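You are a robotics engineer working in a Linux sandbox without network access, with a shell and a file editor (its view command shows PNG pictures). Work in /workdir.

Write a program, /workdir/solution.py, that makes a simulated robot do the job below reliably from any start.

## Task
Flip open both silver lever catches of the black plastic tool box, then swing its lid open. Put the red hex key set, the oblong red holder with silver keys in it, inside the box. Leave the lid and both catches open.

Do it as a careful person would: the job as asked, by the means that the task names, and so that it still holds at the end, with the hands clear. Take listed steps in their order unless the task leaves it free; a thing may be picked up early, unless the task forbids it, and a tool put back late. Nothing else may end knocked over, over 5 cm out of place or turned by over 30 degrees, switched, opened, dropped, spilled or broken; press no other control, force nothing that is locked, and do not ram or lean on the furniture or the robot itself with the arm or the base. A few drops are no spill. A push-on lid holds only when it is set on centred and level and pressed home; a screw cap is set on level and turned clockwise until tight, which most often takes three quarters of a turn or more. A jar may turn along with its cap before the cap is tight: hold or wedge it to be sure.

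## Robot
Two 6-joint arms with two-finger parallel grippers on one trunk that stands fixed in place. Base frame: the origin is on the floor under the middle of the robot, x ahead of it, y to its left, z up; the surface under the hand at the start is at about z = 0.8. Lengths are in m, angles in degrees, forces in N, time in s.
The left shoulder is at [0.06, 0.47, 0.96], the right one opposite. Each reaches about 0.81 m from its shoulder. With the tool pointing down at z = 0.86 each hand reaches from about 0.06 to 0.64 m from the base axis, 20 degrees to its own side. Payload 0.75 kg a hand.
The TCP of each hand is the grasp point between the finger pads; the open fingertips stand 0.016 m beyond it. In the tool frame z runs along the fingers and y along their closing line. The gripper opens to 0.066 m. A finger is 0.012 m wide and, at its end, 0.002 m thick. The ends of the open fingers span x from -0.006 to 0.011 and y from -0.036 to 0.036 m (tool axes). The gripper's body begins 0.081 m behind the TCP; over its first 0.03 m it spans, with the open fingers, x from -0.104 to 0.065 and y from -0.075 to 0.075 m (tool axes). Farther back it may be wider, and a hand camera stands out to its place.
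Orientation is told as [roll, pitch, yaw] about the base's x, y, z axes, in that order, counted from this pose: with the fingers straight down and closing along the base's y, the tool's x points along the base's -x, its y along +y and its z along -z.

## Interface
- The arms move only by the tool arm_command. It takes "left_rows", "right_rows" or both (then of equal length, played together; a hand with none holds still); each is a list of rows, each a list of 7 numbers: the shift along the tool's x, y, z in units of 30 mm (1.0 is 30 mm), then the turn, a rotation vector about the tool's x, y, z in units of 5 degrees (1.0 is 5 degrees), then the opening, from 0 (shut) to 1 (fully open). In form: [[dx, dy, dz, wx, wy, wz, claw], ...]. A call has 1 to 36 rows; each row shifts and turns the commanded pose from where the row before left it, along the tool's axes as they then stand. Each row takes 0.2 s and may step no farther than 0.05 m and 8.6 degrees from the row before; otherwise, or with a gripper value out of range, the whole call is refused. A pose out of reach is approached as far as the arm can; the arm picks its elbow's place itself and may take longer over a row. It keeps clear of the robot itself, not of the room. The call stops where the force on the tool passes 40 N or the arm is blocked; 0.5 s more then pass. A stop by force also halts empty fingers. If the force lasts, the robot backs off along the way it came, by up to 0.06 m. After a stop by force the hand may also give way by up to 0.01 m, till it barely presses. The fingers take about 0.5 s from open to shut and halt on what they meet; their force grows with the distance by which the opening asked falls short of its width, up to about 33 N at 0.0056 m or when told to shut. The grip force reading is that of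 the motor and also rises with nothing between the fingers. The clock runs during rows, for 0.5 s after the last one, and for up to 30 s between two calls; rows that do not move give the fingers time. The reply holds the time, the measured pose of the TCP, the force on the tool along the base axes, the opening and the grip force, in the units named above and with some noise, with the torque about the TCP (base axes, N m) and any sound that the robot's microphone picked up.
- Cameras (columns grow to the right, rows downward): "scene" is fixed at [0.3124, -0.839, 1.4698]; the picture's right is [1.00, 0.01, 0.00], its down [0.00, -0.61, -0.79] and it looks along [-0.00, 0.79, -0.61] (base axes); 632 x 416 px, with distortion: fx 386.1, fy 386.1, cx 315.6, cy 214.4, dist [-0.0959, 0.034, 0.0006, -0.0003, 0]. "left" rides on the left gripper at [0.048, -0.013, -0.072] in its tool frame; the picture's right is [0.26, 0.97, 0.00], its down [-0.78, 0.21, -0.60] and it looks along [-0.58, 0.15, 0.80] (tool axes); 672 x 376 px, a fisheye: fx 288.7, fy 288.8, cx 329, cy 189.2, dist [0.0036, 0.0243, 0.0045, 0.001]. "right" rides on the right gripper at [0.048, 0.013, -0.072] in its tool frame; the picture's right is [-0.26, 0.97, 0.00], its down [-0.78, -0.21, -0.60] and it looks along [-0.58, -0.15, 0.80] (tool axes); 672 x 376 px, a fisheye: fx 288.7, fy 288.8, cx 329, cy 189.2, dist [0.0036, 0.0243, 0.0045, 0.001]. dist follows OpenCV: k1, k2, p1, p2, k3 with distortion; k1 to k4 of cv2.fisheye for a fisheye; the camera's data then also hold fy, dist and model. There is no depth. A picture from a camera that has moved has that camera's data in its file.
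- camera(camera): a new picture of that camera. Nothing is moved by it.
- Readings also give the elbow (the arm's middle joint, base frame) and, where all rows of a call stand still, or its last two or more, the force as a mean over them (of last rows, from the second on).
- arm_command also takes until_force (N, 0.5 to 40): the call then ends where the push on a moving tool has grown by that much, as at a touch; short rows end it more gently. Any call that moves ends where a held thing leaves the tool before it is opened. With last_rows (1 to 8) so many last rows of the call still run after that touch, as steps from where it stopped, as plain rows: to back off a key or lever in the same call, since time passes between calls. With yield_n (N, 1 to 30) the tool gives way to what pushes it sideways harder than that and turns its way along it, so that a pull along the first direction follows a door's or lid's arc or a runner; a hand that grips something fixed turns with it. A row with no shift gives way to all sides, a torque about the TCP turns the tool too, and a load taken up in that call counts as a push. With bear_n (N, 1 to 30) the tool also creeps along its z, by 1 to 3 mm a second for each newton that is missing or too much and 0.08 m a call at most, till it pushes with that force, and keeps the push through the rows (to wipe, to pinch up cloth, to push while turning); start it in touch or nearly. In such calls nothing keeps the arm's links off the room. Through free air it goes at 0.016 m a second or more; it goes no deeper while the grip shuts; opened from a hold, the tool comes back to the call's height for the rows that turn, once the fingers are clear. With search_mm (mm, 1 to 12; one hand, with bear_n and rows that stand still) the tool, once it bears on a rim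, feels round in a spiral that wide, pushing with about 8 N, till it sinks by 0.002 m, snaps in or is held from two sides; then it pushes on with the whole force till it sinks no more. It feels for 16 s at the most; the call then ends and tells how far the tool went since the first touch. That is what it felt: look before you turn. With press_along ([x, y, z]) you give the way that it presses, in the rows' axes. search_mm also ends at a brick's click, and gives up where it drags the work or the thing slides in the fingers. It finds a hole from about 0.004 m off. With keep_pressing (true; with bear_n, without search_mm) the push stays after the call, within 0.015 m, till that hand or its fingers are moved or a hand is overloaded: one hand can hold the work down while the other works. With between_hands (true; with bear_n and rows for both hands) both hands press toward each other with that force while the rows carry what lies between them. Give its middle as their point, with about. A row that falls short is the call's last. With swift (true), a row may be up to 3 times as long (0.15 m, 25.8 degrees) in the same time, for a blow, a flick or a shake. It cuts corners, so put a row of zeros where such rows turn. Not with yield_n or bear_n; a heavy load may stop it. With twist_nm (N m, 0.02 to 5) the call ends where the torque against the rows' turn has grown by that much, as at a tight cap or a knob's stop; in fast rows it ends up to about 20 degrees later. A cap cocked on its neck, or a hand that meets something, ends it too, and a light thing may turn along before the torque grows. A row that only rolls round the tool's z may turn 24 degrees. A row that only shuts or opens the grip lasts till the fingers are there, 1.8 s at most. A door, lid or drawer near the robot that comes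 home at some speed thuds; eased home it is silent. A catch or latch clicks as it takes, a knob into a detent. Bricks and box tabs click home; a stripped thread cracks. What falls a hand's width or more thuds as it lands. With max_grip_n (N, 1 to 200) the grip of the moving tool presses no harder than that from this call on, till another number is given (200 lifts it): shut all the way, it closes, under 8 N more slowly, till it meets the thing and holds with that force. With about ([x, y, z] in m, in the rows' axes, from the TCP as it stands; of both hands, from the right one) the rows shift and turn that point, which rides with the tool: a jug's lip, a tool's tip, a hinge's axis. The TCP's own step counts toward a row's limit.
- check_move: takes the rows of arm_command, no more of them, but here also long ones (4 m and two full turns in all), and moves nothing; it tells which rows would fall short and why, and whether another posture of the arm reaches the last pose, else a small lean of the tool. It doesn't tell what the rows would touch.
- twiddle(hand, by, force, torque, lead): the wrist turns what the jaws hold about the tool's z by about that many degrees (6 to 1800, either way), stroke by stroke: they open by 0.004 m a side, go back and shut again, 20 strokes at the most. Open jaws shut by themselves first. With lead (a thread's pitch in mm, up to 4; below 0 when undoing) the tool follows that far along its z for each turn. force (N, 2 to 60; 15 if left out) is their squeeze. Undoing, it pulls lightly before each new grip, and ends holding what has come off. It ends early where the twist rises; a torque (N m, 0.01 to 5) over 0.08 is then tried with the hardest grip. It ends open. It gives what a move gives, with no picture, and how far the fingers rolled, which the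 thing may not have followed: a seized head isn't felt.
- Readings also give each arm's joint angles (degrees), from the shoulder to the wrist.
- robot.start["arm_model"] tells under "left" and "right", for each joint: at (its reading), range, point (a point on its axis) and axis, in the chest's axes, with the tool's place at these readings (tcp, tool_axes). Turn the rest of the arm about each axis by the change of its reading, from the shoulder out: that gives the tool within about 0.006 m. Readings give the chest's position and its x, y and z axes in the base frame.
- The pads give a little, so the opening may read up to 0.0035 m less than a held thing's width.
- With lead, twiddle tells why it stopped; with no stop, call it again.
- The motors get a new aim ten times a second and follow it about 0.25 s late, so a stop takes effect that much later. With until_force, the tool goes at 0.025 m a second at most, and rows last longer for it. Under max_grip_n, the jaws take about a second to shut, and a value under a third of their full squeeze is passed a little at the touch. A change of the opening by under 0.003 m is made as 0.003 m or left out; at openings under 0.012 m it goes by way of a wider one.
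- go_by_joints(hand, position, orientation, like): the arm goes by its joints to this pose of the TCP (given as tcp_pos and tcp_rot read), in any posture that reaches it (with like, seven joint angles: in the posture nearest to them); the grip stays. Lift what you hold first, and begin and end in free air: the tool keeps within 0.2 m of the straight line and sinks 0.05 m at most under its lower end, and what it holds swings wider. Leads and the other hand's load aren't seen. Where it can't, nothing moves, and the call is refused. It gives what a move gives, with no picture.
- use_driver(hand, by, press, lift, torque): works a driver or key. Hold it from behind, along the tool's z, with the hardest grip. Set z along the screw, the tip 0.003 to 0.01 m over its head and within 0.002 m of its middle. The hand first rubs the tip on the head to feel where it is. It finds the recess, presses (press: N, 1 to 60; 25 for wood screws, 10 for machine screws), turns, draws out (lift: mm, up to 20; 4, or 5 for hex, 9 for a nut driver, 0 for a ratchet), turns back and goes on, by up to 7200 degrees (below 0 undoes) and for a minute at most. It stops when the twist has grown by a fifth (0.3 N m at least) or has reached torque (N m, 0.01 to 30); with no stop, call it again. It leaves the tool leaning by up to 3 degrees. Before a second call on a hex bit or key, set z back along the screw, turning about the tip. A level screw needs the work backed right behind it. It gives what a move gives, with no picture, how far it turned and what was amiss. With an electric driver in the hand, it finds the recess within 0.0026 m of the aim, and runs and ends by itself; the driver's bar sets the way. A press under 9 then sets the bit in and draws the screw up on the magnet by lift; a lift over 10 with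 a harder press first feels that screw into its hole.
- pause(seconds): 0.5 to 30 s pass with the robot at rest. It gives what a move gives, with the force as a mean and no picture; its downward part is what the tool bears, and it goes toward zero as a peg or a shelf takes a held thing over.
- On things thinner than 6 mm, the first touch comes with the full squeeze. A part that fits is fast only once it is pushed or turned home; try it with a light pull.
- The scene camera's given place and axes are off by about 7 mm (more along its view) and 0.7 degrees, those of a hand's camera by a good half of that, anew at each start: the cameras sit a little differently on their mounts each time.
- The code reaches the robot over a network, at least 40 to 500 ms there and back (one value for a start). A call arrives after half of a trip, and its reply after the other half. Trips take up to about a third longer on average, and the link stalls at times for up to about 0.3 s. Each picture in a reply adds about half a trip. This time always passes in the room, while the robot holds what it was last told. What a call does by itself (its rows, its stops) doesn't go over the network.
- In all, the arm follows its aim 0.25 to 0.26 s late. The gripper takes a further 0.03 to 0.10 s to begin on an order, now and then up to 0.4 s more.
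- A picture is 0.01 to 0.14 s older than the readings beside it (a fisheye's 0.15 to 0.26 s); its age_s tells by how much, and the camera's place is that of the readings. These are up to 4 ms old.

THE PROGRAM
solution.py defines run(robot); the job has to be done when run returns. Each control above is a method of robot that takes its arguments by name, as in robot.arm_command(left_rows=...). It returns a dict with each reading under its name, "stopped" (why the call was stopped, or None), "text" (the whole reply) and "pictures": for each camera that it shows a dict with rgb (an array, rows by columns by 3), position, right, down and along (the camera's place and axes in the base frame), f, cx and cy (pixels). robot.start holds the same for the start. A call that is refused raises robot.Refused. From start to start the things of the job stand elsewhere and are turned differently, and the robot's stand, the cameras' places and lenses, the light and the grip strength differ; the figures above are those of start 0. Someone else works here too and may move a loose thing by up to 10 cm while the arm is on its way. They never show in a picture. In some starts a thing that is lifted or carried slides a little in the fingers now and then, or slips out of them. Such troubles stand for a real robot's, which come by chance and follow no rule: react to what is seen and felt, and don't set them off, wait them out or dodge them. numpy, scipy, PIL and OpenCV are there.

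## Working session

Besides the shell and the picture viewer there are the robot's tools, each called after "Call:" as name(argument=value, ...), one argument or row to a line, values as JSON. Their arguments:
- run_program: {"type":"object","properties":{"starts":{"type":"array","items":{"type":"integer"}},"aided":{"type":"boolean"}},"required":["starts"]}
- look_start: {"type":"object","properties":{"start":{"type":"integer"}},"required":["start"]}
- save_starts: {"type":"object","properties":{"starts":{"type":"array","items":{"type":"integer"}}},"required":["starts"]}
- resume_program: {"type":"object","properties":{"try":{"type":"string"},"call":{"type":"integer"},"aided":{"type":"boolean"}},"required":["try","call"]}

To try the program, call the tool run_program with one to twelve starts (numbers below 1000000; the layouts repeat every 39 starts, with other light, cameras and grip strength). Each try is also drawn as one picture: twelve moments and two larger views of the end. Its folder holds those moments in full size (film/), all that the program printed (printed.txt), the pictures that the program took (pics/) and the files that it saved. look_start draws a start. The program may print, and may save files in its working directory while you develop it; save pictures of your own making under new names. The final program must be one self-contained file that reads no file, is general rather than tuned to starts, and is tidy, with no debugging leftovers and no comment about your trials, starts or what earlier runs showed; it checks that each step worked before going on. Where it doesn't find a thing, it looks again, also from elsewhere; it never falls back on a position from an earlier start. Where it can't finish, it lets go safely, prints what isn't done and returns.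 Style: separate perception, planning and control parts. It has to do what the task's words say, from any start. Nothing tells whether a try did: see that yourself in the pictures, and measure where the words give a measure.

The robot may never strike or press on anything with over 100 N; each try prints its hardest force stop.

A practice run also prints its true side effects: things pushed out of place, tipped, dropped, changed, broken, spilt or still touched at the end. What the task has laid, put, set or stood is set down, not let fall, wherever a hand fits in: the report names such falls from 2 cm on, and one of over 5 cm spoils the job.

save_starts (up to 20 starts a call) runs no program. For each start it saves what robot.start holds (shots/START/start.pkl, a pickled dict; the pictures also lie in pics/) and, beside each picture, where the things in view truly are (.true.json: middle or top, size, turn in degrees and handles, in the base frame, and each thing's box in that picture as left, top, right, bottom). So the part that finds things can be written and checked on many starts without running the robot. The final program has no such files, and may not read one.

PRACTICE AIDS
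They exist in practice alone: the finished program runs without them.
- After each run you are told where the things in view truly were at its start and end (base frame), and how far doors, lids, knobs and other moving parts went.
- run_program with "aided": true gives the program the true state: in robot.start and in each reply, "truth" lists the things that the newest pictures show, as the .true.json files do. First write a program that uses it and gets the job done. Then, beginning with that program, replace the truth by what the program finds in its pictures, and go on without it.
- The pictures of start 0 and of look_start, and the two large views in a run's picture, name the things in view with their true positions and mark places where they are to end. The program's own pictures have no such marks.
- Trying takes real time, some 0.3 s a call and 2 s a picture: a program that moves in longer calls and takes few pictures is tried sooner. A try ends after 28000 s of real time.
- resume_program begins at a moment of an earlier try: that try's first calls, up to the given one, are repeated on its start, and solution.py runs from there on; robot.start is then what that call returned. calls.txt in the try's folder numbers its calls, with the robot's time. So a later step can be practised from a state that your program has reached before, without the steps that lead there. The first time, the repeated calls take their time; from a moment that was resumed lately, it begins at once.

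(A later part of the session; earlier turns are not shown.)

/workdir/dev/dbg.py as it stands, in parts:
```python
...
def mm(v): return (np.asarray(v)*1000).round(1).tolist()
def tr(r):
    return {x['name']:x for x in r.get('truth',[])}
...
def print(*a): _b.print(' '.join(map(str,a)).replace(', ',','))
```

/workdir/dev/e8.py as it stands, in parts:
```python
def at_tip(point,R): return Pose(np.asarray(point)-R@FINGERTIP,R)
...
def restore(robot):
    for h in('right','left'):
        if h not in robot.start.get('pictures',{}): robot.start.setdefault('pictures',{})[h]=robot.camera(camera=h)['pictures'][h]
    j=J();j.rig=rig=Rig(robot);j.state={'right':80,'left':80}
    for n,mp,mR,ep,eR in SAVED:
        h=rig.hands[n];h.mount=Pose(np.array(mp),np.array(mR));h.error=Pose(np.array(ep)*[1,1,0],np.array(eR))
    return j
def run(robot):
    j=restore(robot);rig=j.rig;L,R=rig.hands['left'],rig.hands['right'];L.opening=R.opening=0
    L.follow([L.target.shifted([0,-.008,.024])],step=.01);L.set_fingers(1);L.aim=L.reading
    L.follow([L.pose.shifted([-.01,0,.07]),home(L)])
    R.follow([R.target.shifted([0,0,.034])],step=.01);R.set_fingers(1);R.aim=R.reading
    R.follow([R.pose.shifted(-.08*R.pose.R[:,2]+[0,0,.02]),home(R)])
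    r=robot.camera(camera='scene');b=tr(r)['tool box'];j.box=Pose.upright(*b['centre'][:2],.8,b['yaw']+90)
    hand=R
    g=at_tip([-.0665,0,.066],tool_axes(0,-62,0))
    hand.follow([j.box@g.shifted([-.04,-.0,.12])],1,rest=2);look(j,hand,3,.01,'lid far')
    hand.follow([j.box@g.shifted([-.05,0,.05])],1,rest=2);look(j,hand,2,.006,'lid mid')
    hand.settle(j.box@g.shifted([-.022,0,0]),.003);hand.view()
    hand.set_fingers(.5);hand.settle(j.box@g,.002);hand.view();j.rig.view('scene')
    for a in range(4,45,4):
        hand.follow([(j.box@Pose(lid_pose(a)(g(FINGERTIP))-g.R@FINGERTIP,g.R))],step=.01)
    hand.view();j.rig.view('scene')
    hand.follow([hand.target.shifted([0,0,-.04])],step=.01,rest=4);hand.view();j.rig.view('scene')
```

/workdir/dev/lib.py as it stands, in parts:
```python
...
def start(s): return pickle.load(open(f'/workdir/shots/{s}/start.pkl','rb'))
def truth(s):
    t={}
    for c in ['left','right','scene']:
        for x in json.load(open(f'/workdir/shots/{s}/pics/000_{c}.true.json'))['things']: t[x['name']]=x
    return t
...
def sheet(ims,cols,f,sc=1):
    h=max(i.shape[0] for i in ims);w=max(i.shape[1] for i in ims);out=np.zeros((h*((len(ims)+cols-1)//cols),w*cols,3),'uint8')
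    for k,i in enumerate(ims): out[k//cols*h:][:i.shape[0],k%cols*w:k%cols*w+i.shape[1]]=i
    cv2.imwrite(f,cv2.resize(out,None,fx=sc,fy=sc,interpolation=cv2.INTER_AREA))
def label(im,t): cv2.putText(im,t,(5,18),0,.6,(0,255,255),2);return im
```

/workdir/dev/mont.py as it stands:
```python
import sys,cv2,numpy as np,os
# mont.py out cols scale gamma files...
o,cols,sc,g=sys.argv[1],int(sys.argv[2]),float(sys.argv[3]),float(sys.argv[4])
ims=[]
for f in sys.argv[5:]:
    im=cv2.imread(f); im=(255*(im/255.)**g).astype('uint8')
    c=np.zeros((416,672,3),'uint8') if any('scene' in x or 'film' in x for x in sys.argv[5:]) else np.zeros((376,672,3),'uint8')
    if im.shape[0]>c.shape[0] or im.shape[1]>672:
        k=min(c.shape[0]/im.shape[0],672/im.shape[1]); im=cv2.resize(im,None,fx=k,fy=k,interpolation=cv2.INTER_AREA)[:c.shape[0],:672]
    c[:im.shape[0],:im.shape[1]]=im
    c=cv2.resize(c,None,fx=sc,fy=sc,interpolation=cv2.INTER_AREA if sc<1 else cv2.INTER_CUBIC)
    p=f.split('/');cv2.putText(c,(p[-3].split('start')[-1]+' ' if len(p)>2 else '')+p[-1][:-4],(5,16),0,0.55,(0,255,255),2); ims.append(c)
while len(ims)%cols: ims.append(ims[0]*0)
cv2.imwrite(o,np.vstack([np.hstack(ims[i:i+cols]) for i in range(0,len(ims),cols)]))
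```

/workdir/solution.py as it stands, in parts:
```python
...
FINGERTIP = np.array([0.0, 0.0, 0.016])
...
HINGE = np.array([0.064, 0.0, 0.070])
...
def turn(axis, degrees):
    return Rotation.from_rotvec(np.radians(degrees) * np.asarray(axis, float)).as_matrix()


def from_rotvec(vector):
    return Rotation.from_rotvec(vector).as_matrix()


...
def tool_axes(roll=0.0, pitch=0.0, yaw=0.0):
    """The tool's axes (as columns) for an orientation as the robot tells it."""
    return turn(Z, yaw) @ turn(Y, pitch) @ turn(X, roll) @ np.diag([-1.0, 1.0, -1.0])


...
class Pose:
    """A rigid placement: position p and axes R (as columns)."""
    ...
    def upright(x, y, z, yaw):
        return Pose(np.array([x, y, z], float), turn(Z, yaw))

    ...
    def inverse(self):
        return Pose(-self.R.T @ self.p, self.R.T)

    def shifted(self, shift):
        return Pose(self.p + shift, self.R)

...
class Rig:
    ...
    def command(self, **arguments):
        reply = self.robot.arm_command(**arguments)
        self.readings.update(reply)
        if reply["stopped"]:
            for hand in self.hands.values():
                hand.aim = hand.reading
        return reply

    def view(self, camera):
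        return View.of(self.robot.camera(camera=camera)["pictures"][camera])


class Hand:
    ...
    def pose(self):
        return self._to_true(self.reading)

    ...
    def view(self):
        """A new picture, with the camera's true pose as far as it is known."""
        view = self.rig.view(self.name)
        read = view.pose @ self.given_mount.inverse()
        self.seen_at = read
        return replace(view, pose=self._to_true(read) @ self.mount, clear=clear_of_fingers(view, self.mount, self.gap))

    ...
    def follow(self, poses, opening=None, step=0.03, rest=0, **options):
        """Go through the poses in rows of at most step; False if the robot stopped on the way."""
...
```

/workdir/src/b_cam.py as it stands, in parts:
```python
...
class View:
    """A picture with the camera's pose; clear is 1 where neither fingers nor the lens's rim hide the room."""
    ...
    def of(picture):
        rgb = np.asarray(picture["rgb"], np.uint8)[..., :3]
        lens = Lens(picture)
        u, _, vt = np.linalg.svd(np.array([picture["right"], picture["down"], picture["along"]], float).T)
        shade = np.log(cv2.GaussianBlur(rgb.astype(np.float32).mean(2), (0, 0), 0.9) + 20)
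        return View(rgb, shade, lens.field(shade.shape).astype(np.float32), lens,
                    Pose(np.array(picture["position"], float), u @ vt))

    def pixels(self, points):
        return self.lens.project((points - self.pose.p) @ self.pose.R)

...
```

```bash
cd /workdir; sed 's/ hex=.*//' runs/011*/printed.txt | cut -c1-190 | head -14
```

```text
look lid mid 0.44 88 box [423.0,-43.3,800.0] 1.0 err [-7.5,6.6,-8.5] [ 1.9  2.2 -1.9] tip [-125.9,-2.0,122.0] [  0.6 -63.5   1.2]
  [128.0 r n=7] p=[324.1,-55.3,872.2] lag=[2.8,3.6,3.8] F=[-4.7,-13.2,5.3] g=0.066/0.0   R=80.0 L=80.0 lid=-0.0 box=[420,-52,837],-90
  [129.1 r n=2] p=[327.0,-50.7,876.3] lag=[2.7,2.7,3.6] F=[-4.4,-14.6,4.2] g=0.066/0.0   R=80.0 L=80.0 lid=-0.0 box=[420,-52,837],-90
look near 0.56 77 box [422.3,-41.0,800.0] 0.4 err [-7.5,6.6,-8.0] [ 2.1  2.5 -1.9] tip [-88.7,-2.2,60.7] [ -1.2 -61.7   2.4]
  [130.9 r n=3] p=[327.2,-50.3,876.2] lag=[2.5,2.3,3.7] F=[-3.3,-12.2,4.2] g=0.033/0.0   R=80.0 L=80.0 lid=-0.0 box=[420,-52,837],-90
  [132.4 r n=4] p=[349.5,-48.3,874.6] lag=[4.1,2.5,4.6] F=[-7.5,-14.8,4.9] g=0.033/0.2   R=80.0 L=80.0 lid=-0.0 box=[422,-52,837],-89
look in 0.51 49 box [424.8,-39.6,800.0] 0.1 err [-7.5,6.6,-7.9] [ 2.3  2.3 -1.9] tip [-68.7,-1.7,59.2] [ -0.8 -62.    1.7]
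  [133.8 r n=1] p=[354.3,-44.7,877.3] lag=[4.7,0.8,7.0] F=[-5.6,-17.0,3.5] g=0.0332/0.1   R=80.0 L=80.0 lid=1.1 box=[427,-50,837],-91
  [134.7 r n=1] p=[355.7,-45.0,877.4] lag=[5.1,1.1,15.5] F=[-5.3,-10.4,-3.0] g=0.033/0.0   R=80.0 L=80.0 lid=1.3 box=[428,-50,837],-90
  [135.5 r n=1] p=[357.5,-46.1,877.6] lag=[5.7,2.2,23.7] F=[-1.5,-2.6,-9.9] g=0.0328/0.1   R=80.0 L=80.0 lid=1.6 box=[430,-50,837],-90
  [136.3 r n=1] p=[360.2,-46.9,883.6] lag=[6.0,3.0,25.8] F=[-3.3,-3.7,-9.7] g=0.0332/0.2   R=80.0 L=80.0 lid=4.1 box=[433,-50,837],-89
  [137.2 r n=1] p=[364.2,-46.4,891.2] lag=[5.4,2.5,26.0] F=[-4.5,-3.7,-9.5] g=0.0332/0.5   R=80.0 L=80.0 lid=7.4 box=[436,-50,837],-89
  [138.0 r n=1] p=[366.6,-46.0,898.4] lag=[5.5,2.1,26.9] F=[-2.6,-3.5,-10.2] g=0.0332/0.5   R=80.0 L=80.0 lid=10.3 box=[437,-49,837],-89
  [138.9 r n=1] p=[369.5,-44.9,906.5] lag=[5.7,1.0,26.6] F=[-2.7,-3.7,-9.7] g=0.0332/0.3   R=80.0 L=80.0 lid=13.7 box=[438,-48,837],-89
```

```bash
cd /workdir; tail -3 runs/011_start0/calls.txt; python3 - <<'E'
s=open('/workdir/dev/e8.py').read()
s=s[:s.index('def run(robot)')]+'''def run(robot):
    j=restore(robot);rig=j.rig;hand=rig.hands['right'];j.box=Pose.upright(.451,-.046,.8,1);hand.opening=.5
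    hand.error=Pose(np.array([-.010,0,-.008]),from_rotvec(np.radians([2.3,2.3,-1.9])))
    R=hand.pose.R;tip=j.box.inverse()(hand.pose(FINGERTIP));print(mm(tip));arm=tip-HINGE
    hand.follow([hand.pose.shifted([0,0,.022])],step=.01)
    for a in range(4,80,4):
        goal=j.box@at_tip(HINGE+turn(Y,a)@arm,j.box.R.T@R)
        r=rig.command(right_rows=[[0]*6+[.5]]) if 0 else None
        hand.follow([goal.shifted(hand.lag)],step=.006)
        if tr(rig.readings).get('tool box lid',{}).get('now',0)>85: break
    for k in range(3): hand.follow([],rest=1)
    print(rig.readings['text'])
    j.rig.view('scene')
    hand.follow([hand.pose.shifted([-.06,0,.03]),j.box@Pose(np.array([-.08,-.06,.25]),tool_axes(0,5,0))],1,rest=2);hand.view();j.rig.view('scene')
'''
open('/workdir/dev/e10.py','w').write(s)
E
cat src/[a-f]_*.py dev/dbg.py dev/e10.py > solution.py
```

```text
121 147.7 s arm_command
122 147.8 s camera
123 148.0 s camera
```

Call:
resume_program(
  try="011_start0",
  call=123,
  aided=true,
)

```text
start 0: the program ran to its end; ended at 169 s after 21 calls; force stops 0; side effects: none; picture: runs/012_start0/film.png
truly, at the start (base frame, m): left tool box catch middle [0.378, 0.045, 0.865], turned to 0.0 degrees (shut 0.0, open 80.0); right tool box catch middle [0.378, -0.145, 0.865], turned to 0.0 degrees (shut 0.0, open 80.0); tool box lid middle [0.448, -0.05, 0.9], turned to -0.0 degrees (shut 0.0, open 105.0); hex key set middle [0.427, -0.404, 0.814], turned 84.0 degrees; tool box middle [0.45, -0.05, 0.837], turned -90.0 degrees; shop rag middle [0.625, 0.452, 0.801], its own corners [[0.521, 0.494, 0.801], [0.522, 0.494, 0.803], [0.721, 0.503, 0.802], [0.72, 0.506, 0.801]], 52% lying open
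truly, at the end (base frame, m): left tool box catch middle [0.357, 0.048, 0.84], turned to 80.0 degrees (shut 0.0, open 80.0); right tool box catch middle [0.36, -0.142, 0.84], turned to 80.0 degrees (shut 0.0, open 80.0); tool box lid middle [0.561, -0.044, 0.926], turned to 105.0 degrees (shut 0.0, open 105.0); hex key set middle [0.427, -0.404, 0.814], turned 84.0 degrees; tool box top [0.45, -0.046, 0.804], turned -89.0 degrees; tool box middle [0.45, -0.046, 0.837], turned -89.0 degrees; spoke middle [0.548, 0.044, 0.802], turned 176.0 degrees; spoke middle [0.562, 0.034, 0.802], turned 4.0 degrees; spoke middle [0.576, 0.035, 0.802], turned 177.0 degrees; spoke middle [0.604, 0.047, 0.802], turned 5.0 degrees; spoke middle [0.617, 0.029, 0.802], turned 4.0 degrees; spoke middle [0.631, 0.036, 0.802], turned 177.0 degrees; spoke middle [0.645, 0.028, 0.802], turned 177.0 degrees; spoke middle [0.66, 0.022, 0.802], turned 178.0 degrees; spoke middle [0.674, 0.024, 0.802], turned 178.0 degrees; spoke middle [0.686, 0.033, 0.802], turned 178.0 degrees
truly, parts that move: left tool box catch turns from 0 (shut) to 80 (open) degrees: 0 at the start, 0 to 80 on the way, 80 at the end; right tool box catch turns from 0 (shut) to 80 (open) degrees: 0 at the start, 0 to 80 on the way, 80 at the end; tool box lid turns from 0 (shut) to 105 (open) degrees: -0 at the start, -0 to 105 on the way, 105 at the end
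7,28.4] F=[-2.2,-1.5,-8.3] g=0.033/0.0   R=80.0 L=80.0 lid=51.4 box=[451,-46,837],-89 hex=[427,-404,814],84
  [156.4 r n=2] p=[439.1,-38.4,979.3] lag=[0.5,2.2,26.6] F=[-3.3,-3.5,-8.2] g=0.033/0.1   R=80.0 L=80.0 lid=55.5 box=[451,-46,837],-89 hex=[427,-404,814],84
  [157.4 r n=2] p=[446.4,-39.1,985.5] lag=[-0.2,2.4,23.4] F=[-4.6,-4.3,-7.4] g=0.033/0.1   R=80.0 L=80.0 lid=60.2 box=[451,-46,837],-89 hex=[427,-404,814],84
  [158.5 r n=2] p=[452.2,-39.6,989.4] lag=[0.2,3.3,20.5] F=[-4.9,-8.3,-5.1] g=0.033/0.1   R=80.0 L=80.0 lid=63.8 box=[451,-46,837],-89 hex=[427,-404,814],84
  [159.6 r n=2] p=[459.6,-38.3,998.3] lag=[0.4,3.0,12.6] F=[-8.9,-13.9,-3.0] g=0.033/0.1   R=80.0 L=80.0 lid=68.9 box=[451,-46,837],-89 hex=[427,-404,814],84
  [160.6 r n=2] p=[466.3,-39.6,999.1] lag=[1.3,4.2,7.2] F=[-10.2,-16.0,-0.2] g=0.033/0.1   R=80.0 L=80.0 lid=76.6 box=[451,-46,837],-89 hex=[427,-404,814],84
  [161.6 r n=2] p=[474.6,-38.5,996.4] lag=[1.6,4.3,7.2] F=[-10.9,-16.5,-0.3] g=0.033/0.1   R=80.0 L=80.0 lid=105.0 box=[450,-46,837],-89 hex=[427,-404,814],84
  [162.6 r n=1] p=[474.8,-38.3,996.5] lag=[1.4,4.1,7.1] F=[-11.1,-15.5,-0.7] g=0.033/0.0   R=80.0 L=80.0 lid=105.0 box=[450,-46,837],-89 hex=[427,-404,814],84
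  [163.5 r n=1] p=[474.9,-38.2,996.7] lag=[1.3,4.0,6.9] F=[-9.6,-15.4,-0.3] g=0.033/0.0   R=80.0 L=80.0 lid=105.0 box=[450,-46,837],-89 hex=[427,-404,814],84
  [164.3 r n=1] p=[475.1,-38.0,996.7] lag=[1.1,3.8,6.9] F=[-10.2,-15.5,-0.4] g=0.033/0.1   R=80.0 L=80.0 lid=105.0 box=[450,-46,837],-89 hex=[427,-404,814],84
time: 164.3
left_tcp_pos: [0.3372,0.2533,1.0464]
left_tcp_rot: [-0.4,1.8,-0.4]
left_contact_force: [0.8,0.6,-0.5]
left_mean force: [0.19,-0.04,-0.05]
left_ft_torque: [-0.01,-0.01,0.03]
left_finger_gap: 0.066
left_finger_force: 0.1
left_joint angles: [37.2,-0.6,0.0,93.4,1.4,88.4,36.7]
left_elbow: [0.105,0.4362,1.2609]
right_tcp_pos: [0.4751,-0.038,0.9967]
right_tcp_rot: [-6.8,-63.6,8.2]
right_contact_force: [-10.2,-15.5,-0.4]
right_mean force: [-10.43,-16.25,-0.79]
right_ft_torque: [-0.08,-0.01,-0.36]
right_finger_gap: 0.033
right_finger_force: 0.1
right_joint angles: [61.3,31.5,0.0,77.9,-70.9,55.8,93.1]
right_elbow: [0.1598,-0.2881,1.185]
right joints allow a turn about the tool's z of: [80.0,-260.0]
chest position: [0.0002,0.0001,0.9601]
chest axes: [[1.0,0.0,0.0],[0.0,1.0,0.0],[0.0,0.0,1.0]]
  [168.2 r n=15] p=[382.8,-109.5,1052.8] lag=[-0.7,2.1,5.2] F=[-19.2,-20.0,-12.8] g=0.066/0.1   R=80.0 L=80.0 lid=105.0 box=[450,-46,837],-89 hex=[427,-404,814],84
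```

```bash
cd /workdir; grep -i -c "sound\|thud" runs/012*/printed.txt; ls runs/012*/pics/*.png | tail -4; rm -f view/a.png; python3 dev/mont.py view/a.png 2 1.45 0.65 $(ls runs/012*/pics/*.png | tail -3) runs/011*/pics/$(ls runs/011*/pics | grep scene.png | tail -2 | head -1)
```

```text
0
runs/012_start0/pics/154_left.png
runs/012_start0/pics/171_scene.png
runs/012_start0/pics/173_right.png
runs/012_start0/pics/174_scene.png
```

View /workdir/view/a.png

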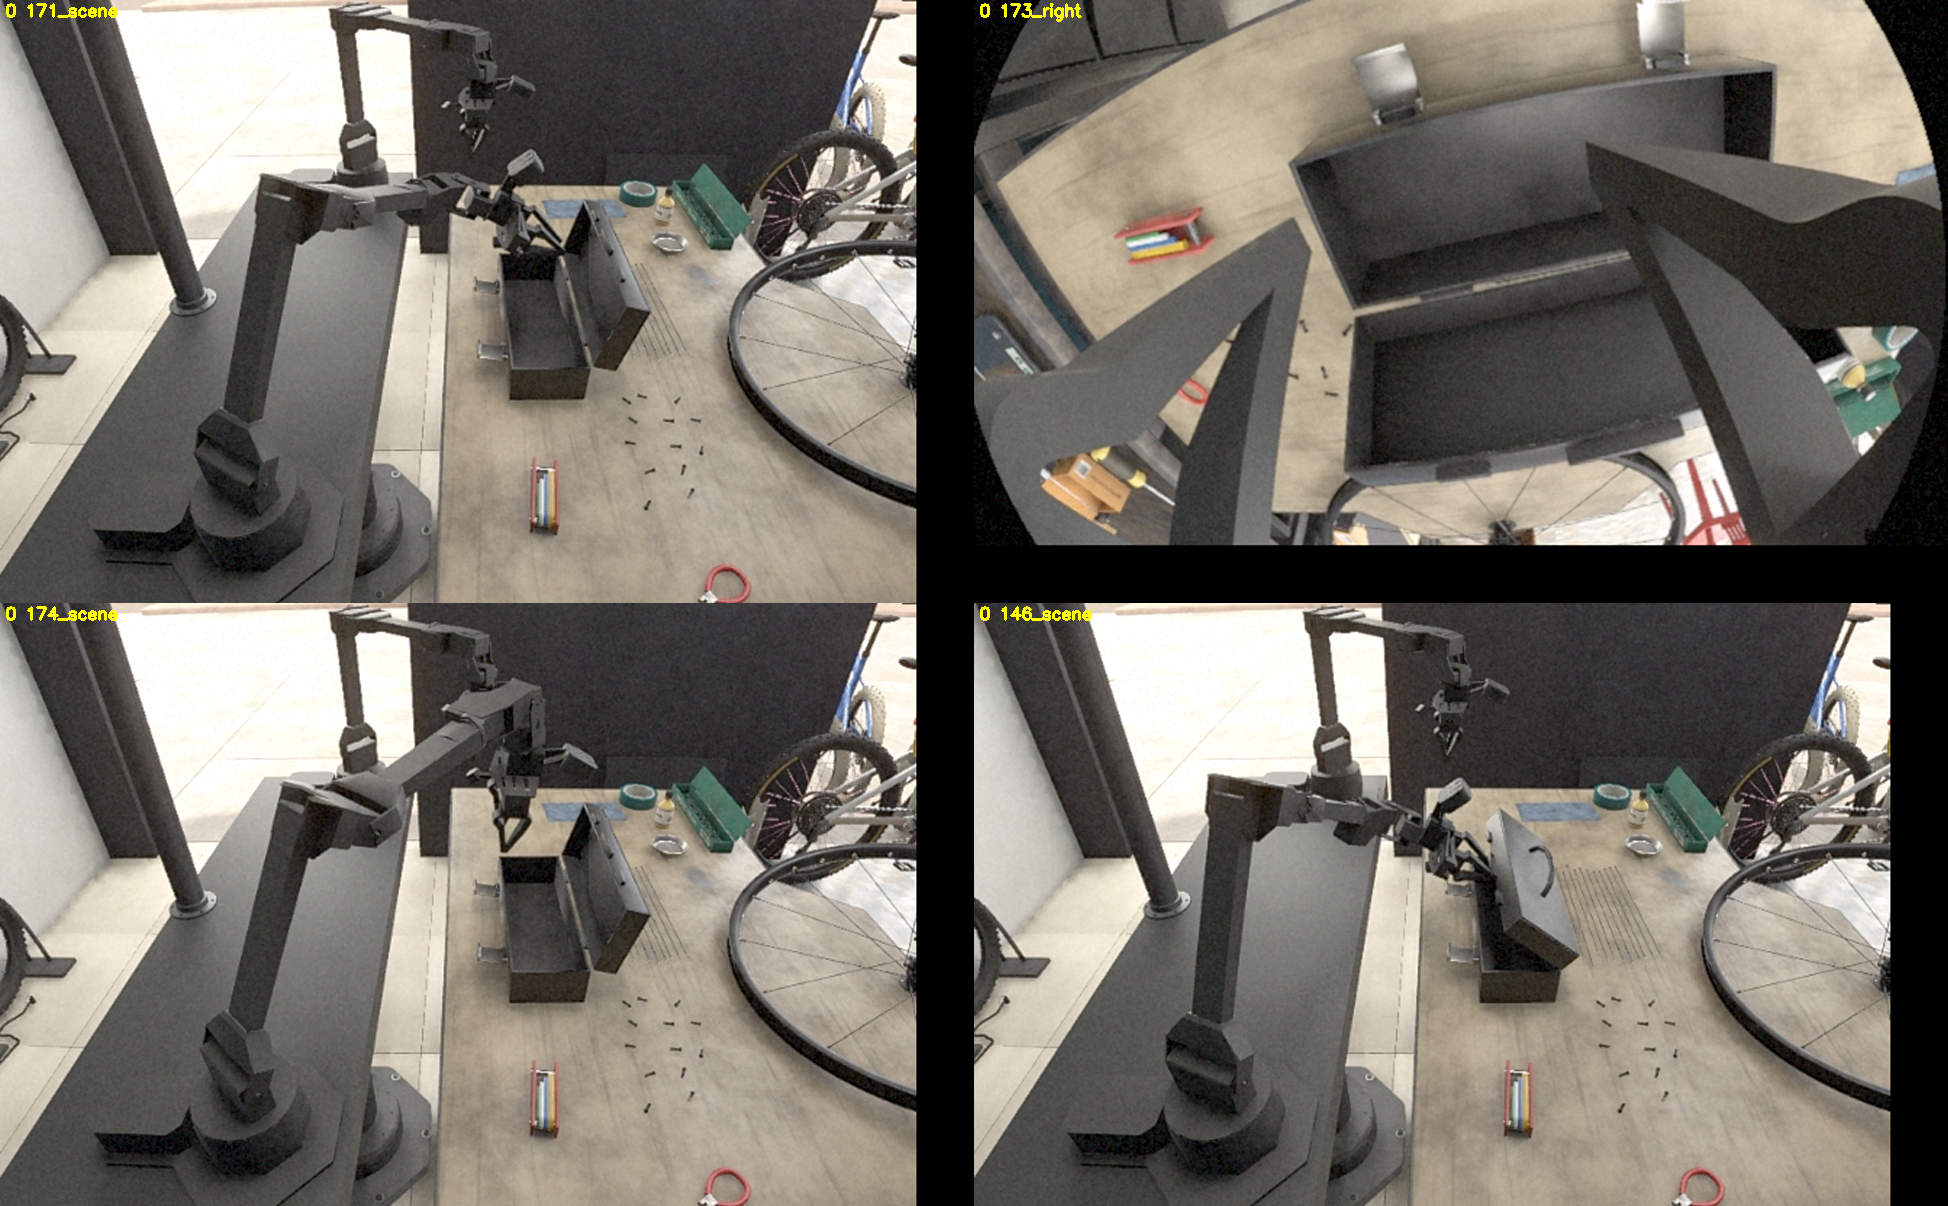

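```bash
cd /workdir/dev; cat > t2.py <<'E'
from lib import *
ims=[]
for s in range(39):
    T=truth(s);h=T['hex key set'];b=T['tool box']['centre']
    c=np.array(h['centre']);R=turn(Z,h['yaw']);cs=np.array([c+R@[a*.0525,d*.018,0] for a in(-1,1) for d in(-1,1)])
    print(s,'rel',((c-b)*1000).round()[:2],'abs',c[:2],h['yaw'],'gap to end',round(1000*(b[1]-.17-cs[:,1].max())),h['size'])
    v=View.of(start(s)['pictures']['right']);u=v.pixels(c[None])[0]
    if 0<u[0]<672 and 0<u[1]<376:
        im=cv2.getRectSubPix(v.rgb[...,::-1].copy(),(110,110),tuple(u));ims.append(label(cv2.resize(im,None,fx=2.2,fy=2.2,interpolation=cv2.INTER_CUBIC),str(s)))
sheet(ims,8,'/workdir/view/a.png')
E
rm -f ../view/a.png; python3 t2.py
```

```text
0 rel [ -23. -354.] abs [ 0.427 -0.404] 84.0 gap to end 130 [0.105, 0.036, 0.028]
1 rel [  -4. -375.] abs [ 0.446 -0.425] 24.0 gap to end 167 [0.105, 0.036, 0.028]
2 rel [ -13. -342.] abs [ 0.387 -0.392] -79.0 gap to end 117 [0.105, 0.036, 0.028]
3 rel [-134. -321.] abs [ 0.316 -0.371] -67.0 gap to end 96 [0.105, 0.036, 0.028]
4 rel [ -21. -415.] abs [ 0.379 -0.465] 4.0 gap to end 223 [0.105, 0.036, 0.028]
5 rel [ -54. -363.] abs [ 0.396 -0.413] -120.0 gap to end 139 [0.105, 0.036, 0.028]
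6 rel [ -59. -412.] abs [ 0.341 -0.462] -28.0 gap to end 201 [0.105, 0.036, 0.028]
7 rel [  29. -375.] abs [ 0.479 -0.425] -142.0 gap to end 158 [0.105, 0.036, 0.028]
8 rel [-122. -330.] abs [ 0.328 -0.38 ] -113.0 gap to end 105 [0.105, 0.036, 0.028]
9 rel [  26. -349.] abs [ 0.426 -0.399] 15.0 gap to end 148 [0.105, 0.036, 0.028]
10 rel [  -7. -333.] abs [ 0.393 -0.383] -150.0 gap to end 121 [0.105, 0.036, 0.028]
11 rel [ -54. -251.] abs [ 0.446 -0.301] 94.0 gap to end 27 [0.105, 0.036, 0.028]
12 rel [-121. -275.] abs [ 0.279 -0.375] -119.0 gap to end 50 [0.105, 0.036, 0.028]
13 rel [ -42. -281.] abs [ 0.358 -0.331] -97.0 gap to end 57 [0.105, 0.036, 0.028]
14 rel [ -18. -249.] abs [ 0.382 -0.299] -90.0 gap to end 26 [0.105, 0.036, 0.028]
15 rel [  46. -305.] abs [ 0.496 -0.355] -105.0 gap to end 80 [0.105, 0.036, 0.028]
16 rel [  28. -264.] abs [ 0.528 -0.314] -21.0 gap to end 58 [0.105, 0.036, 0.028]
17 rel [  49. -296.] abs [ 0.549 -0.346] -50.0 gap to end 74 [0.105, 0.036, 0.028]
18 rel [  -8. -239.] abs [ 0.442 -0.289] 66.0 gap to end 14 [0.105, 0.036, 0.028]
19 rel [  -9. -303.] abs [ 0.391 -0.353] -59.0 gap to end 79 [0.105, 0.036, 0.028]
20 rel [-116. -293.] abs [ 0.284 -0.393] 143.0 gap to end 77 [0.105, 0.036, 0.028]
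21 rel [ -46. -406.] abs [ 0.404 -0.456] 65.0 gap to end 181 [0.105, 0.036, 0.028]
22 rel [-119. -264.] abs [ 0.281 -0.314] -141.0 gap to end 47 [0.105, 0.036, 0.028]
23 rel [  24. -404.] abs [ 0.474 -0.454] 134.0 gap to end 184 [0.105, 0.036, 0.028]
24 rel [  46. -408.] abs [ 0.546 -0.458] 135.0 gap to end 188 [0.105, 0.036, 0.028]
25 rel [  23. -233.] abs [ 0.423 -0.283] 132.0 gap to end 12 [0.105, 0.036, 0.028]
26 rel [  15. -242.] abs [ 0.465 -0.292] 169.0 gap to end 44 [0.105, 0.036, 0.028]
27 rel [-115. -266.] abs [ 0.285 -0.316] -32.0 gap to end 53 [0.105, 0.036, 0.028]
28 rel [ -47. -420.] abs [ 0.403 -0.47 ] -33.0 gap to end 206 [0.105, 0.036, 0.028]
29 rel [  33. -383.] abs [ 0.433 -0.483] 13.0 gap to end 184 [0.105, 0.036, 0.028]
30 rel [ -77. -242.] abs [ 0.323 -0.342] 164.0 gap to end 40 [0.105, 0.036, 0.028]
31 rel [ -82. -326.] abs [ 0.318 -0.376] -38.0 gap to end 109 [0.105, 0.036, 0.028]
32 rel [   5. -366.] abs [ 0.405 -0.416] -97.0 gap to end 142 [0.105, 0.036, 0.028]
33 rel [  31. -349.] abs [ 0.531 -0.399] 167.0 gap to end 150 [0.105, 0.036, 0.028]
34 rel [-117. -300.] abs [ 0.333 -0.35 ] 104.0 gap to end 75 [0.105, 0.036, 0.028]
35 rel [  18. -282.] abs [ 0.468 -0.332] 101.0 gap to end 57 [0.105, 0.036, 0.028]
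36 rel [   1. -308.] abs [ 0.451 -0.358] -173.0 gap to end 114 [0.105, 0.036, 0.028]
37 rel [ -44. -349.] abs [ 0.456 -0.399] 76.0 gap to end 124 [0.105, 0.036, 0.028]
38 rel [  28. -376.] abs [ 0.478 -0.426] 83.0 gap to end 152 [0.105, 0.036, 0.028]
```

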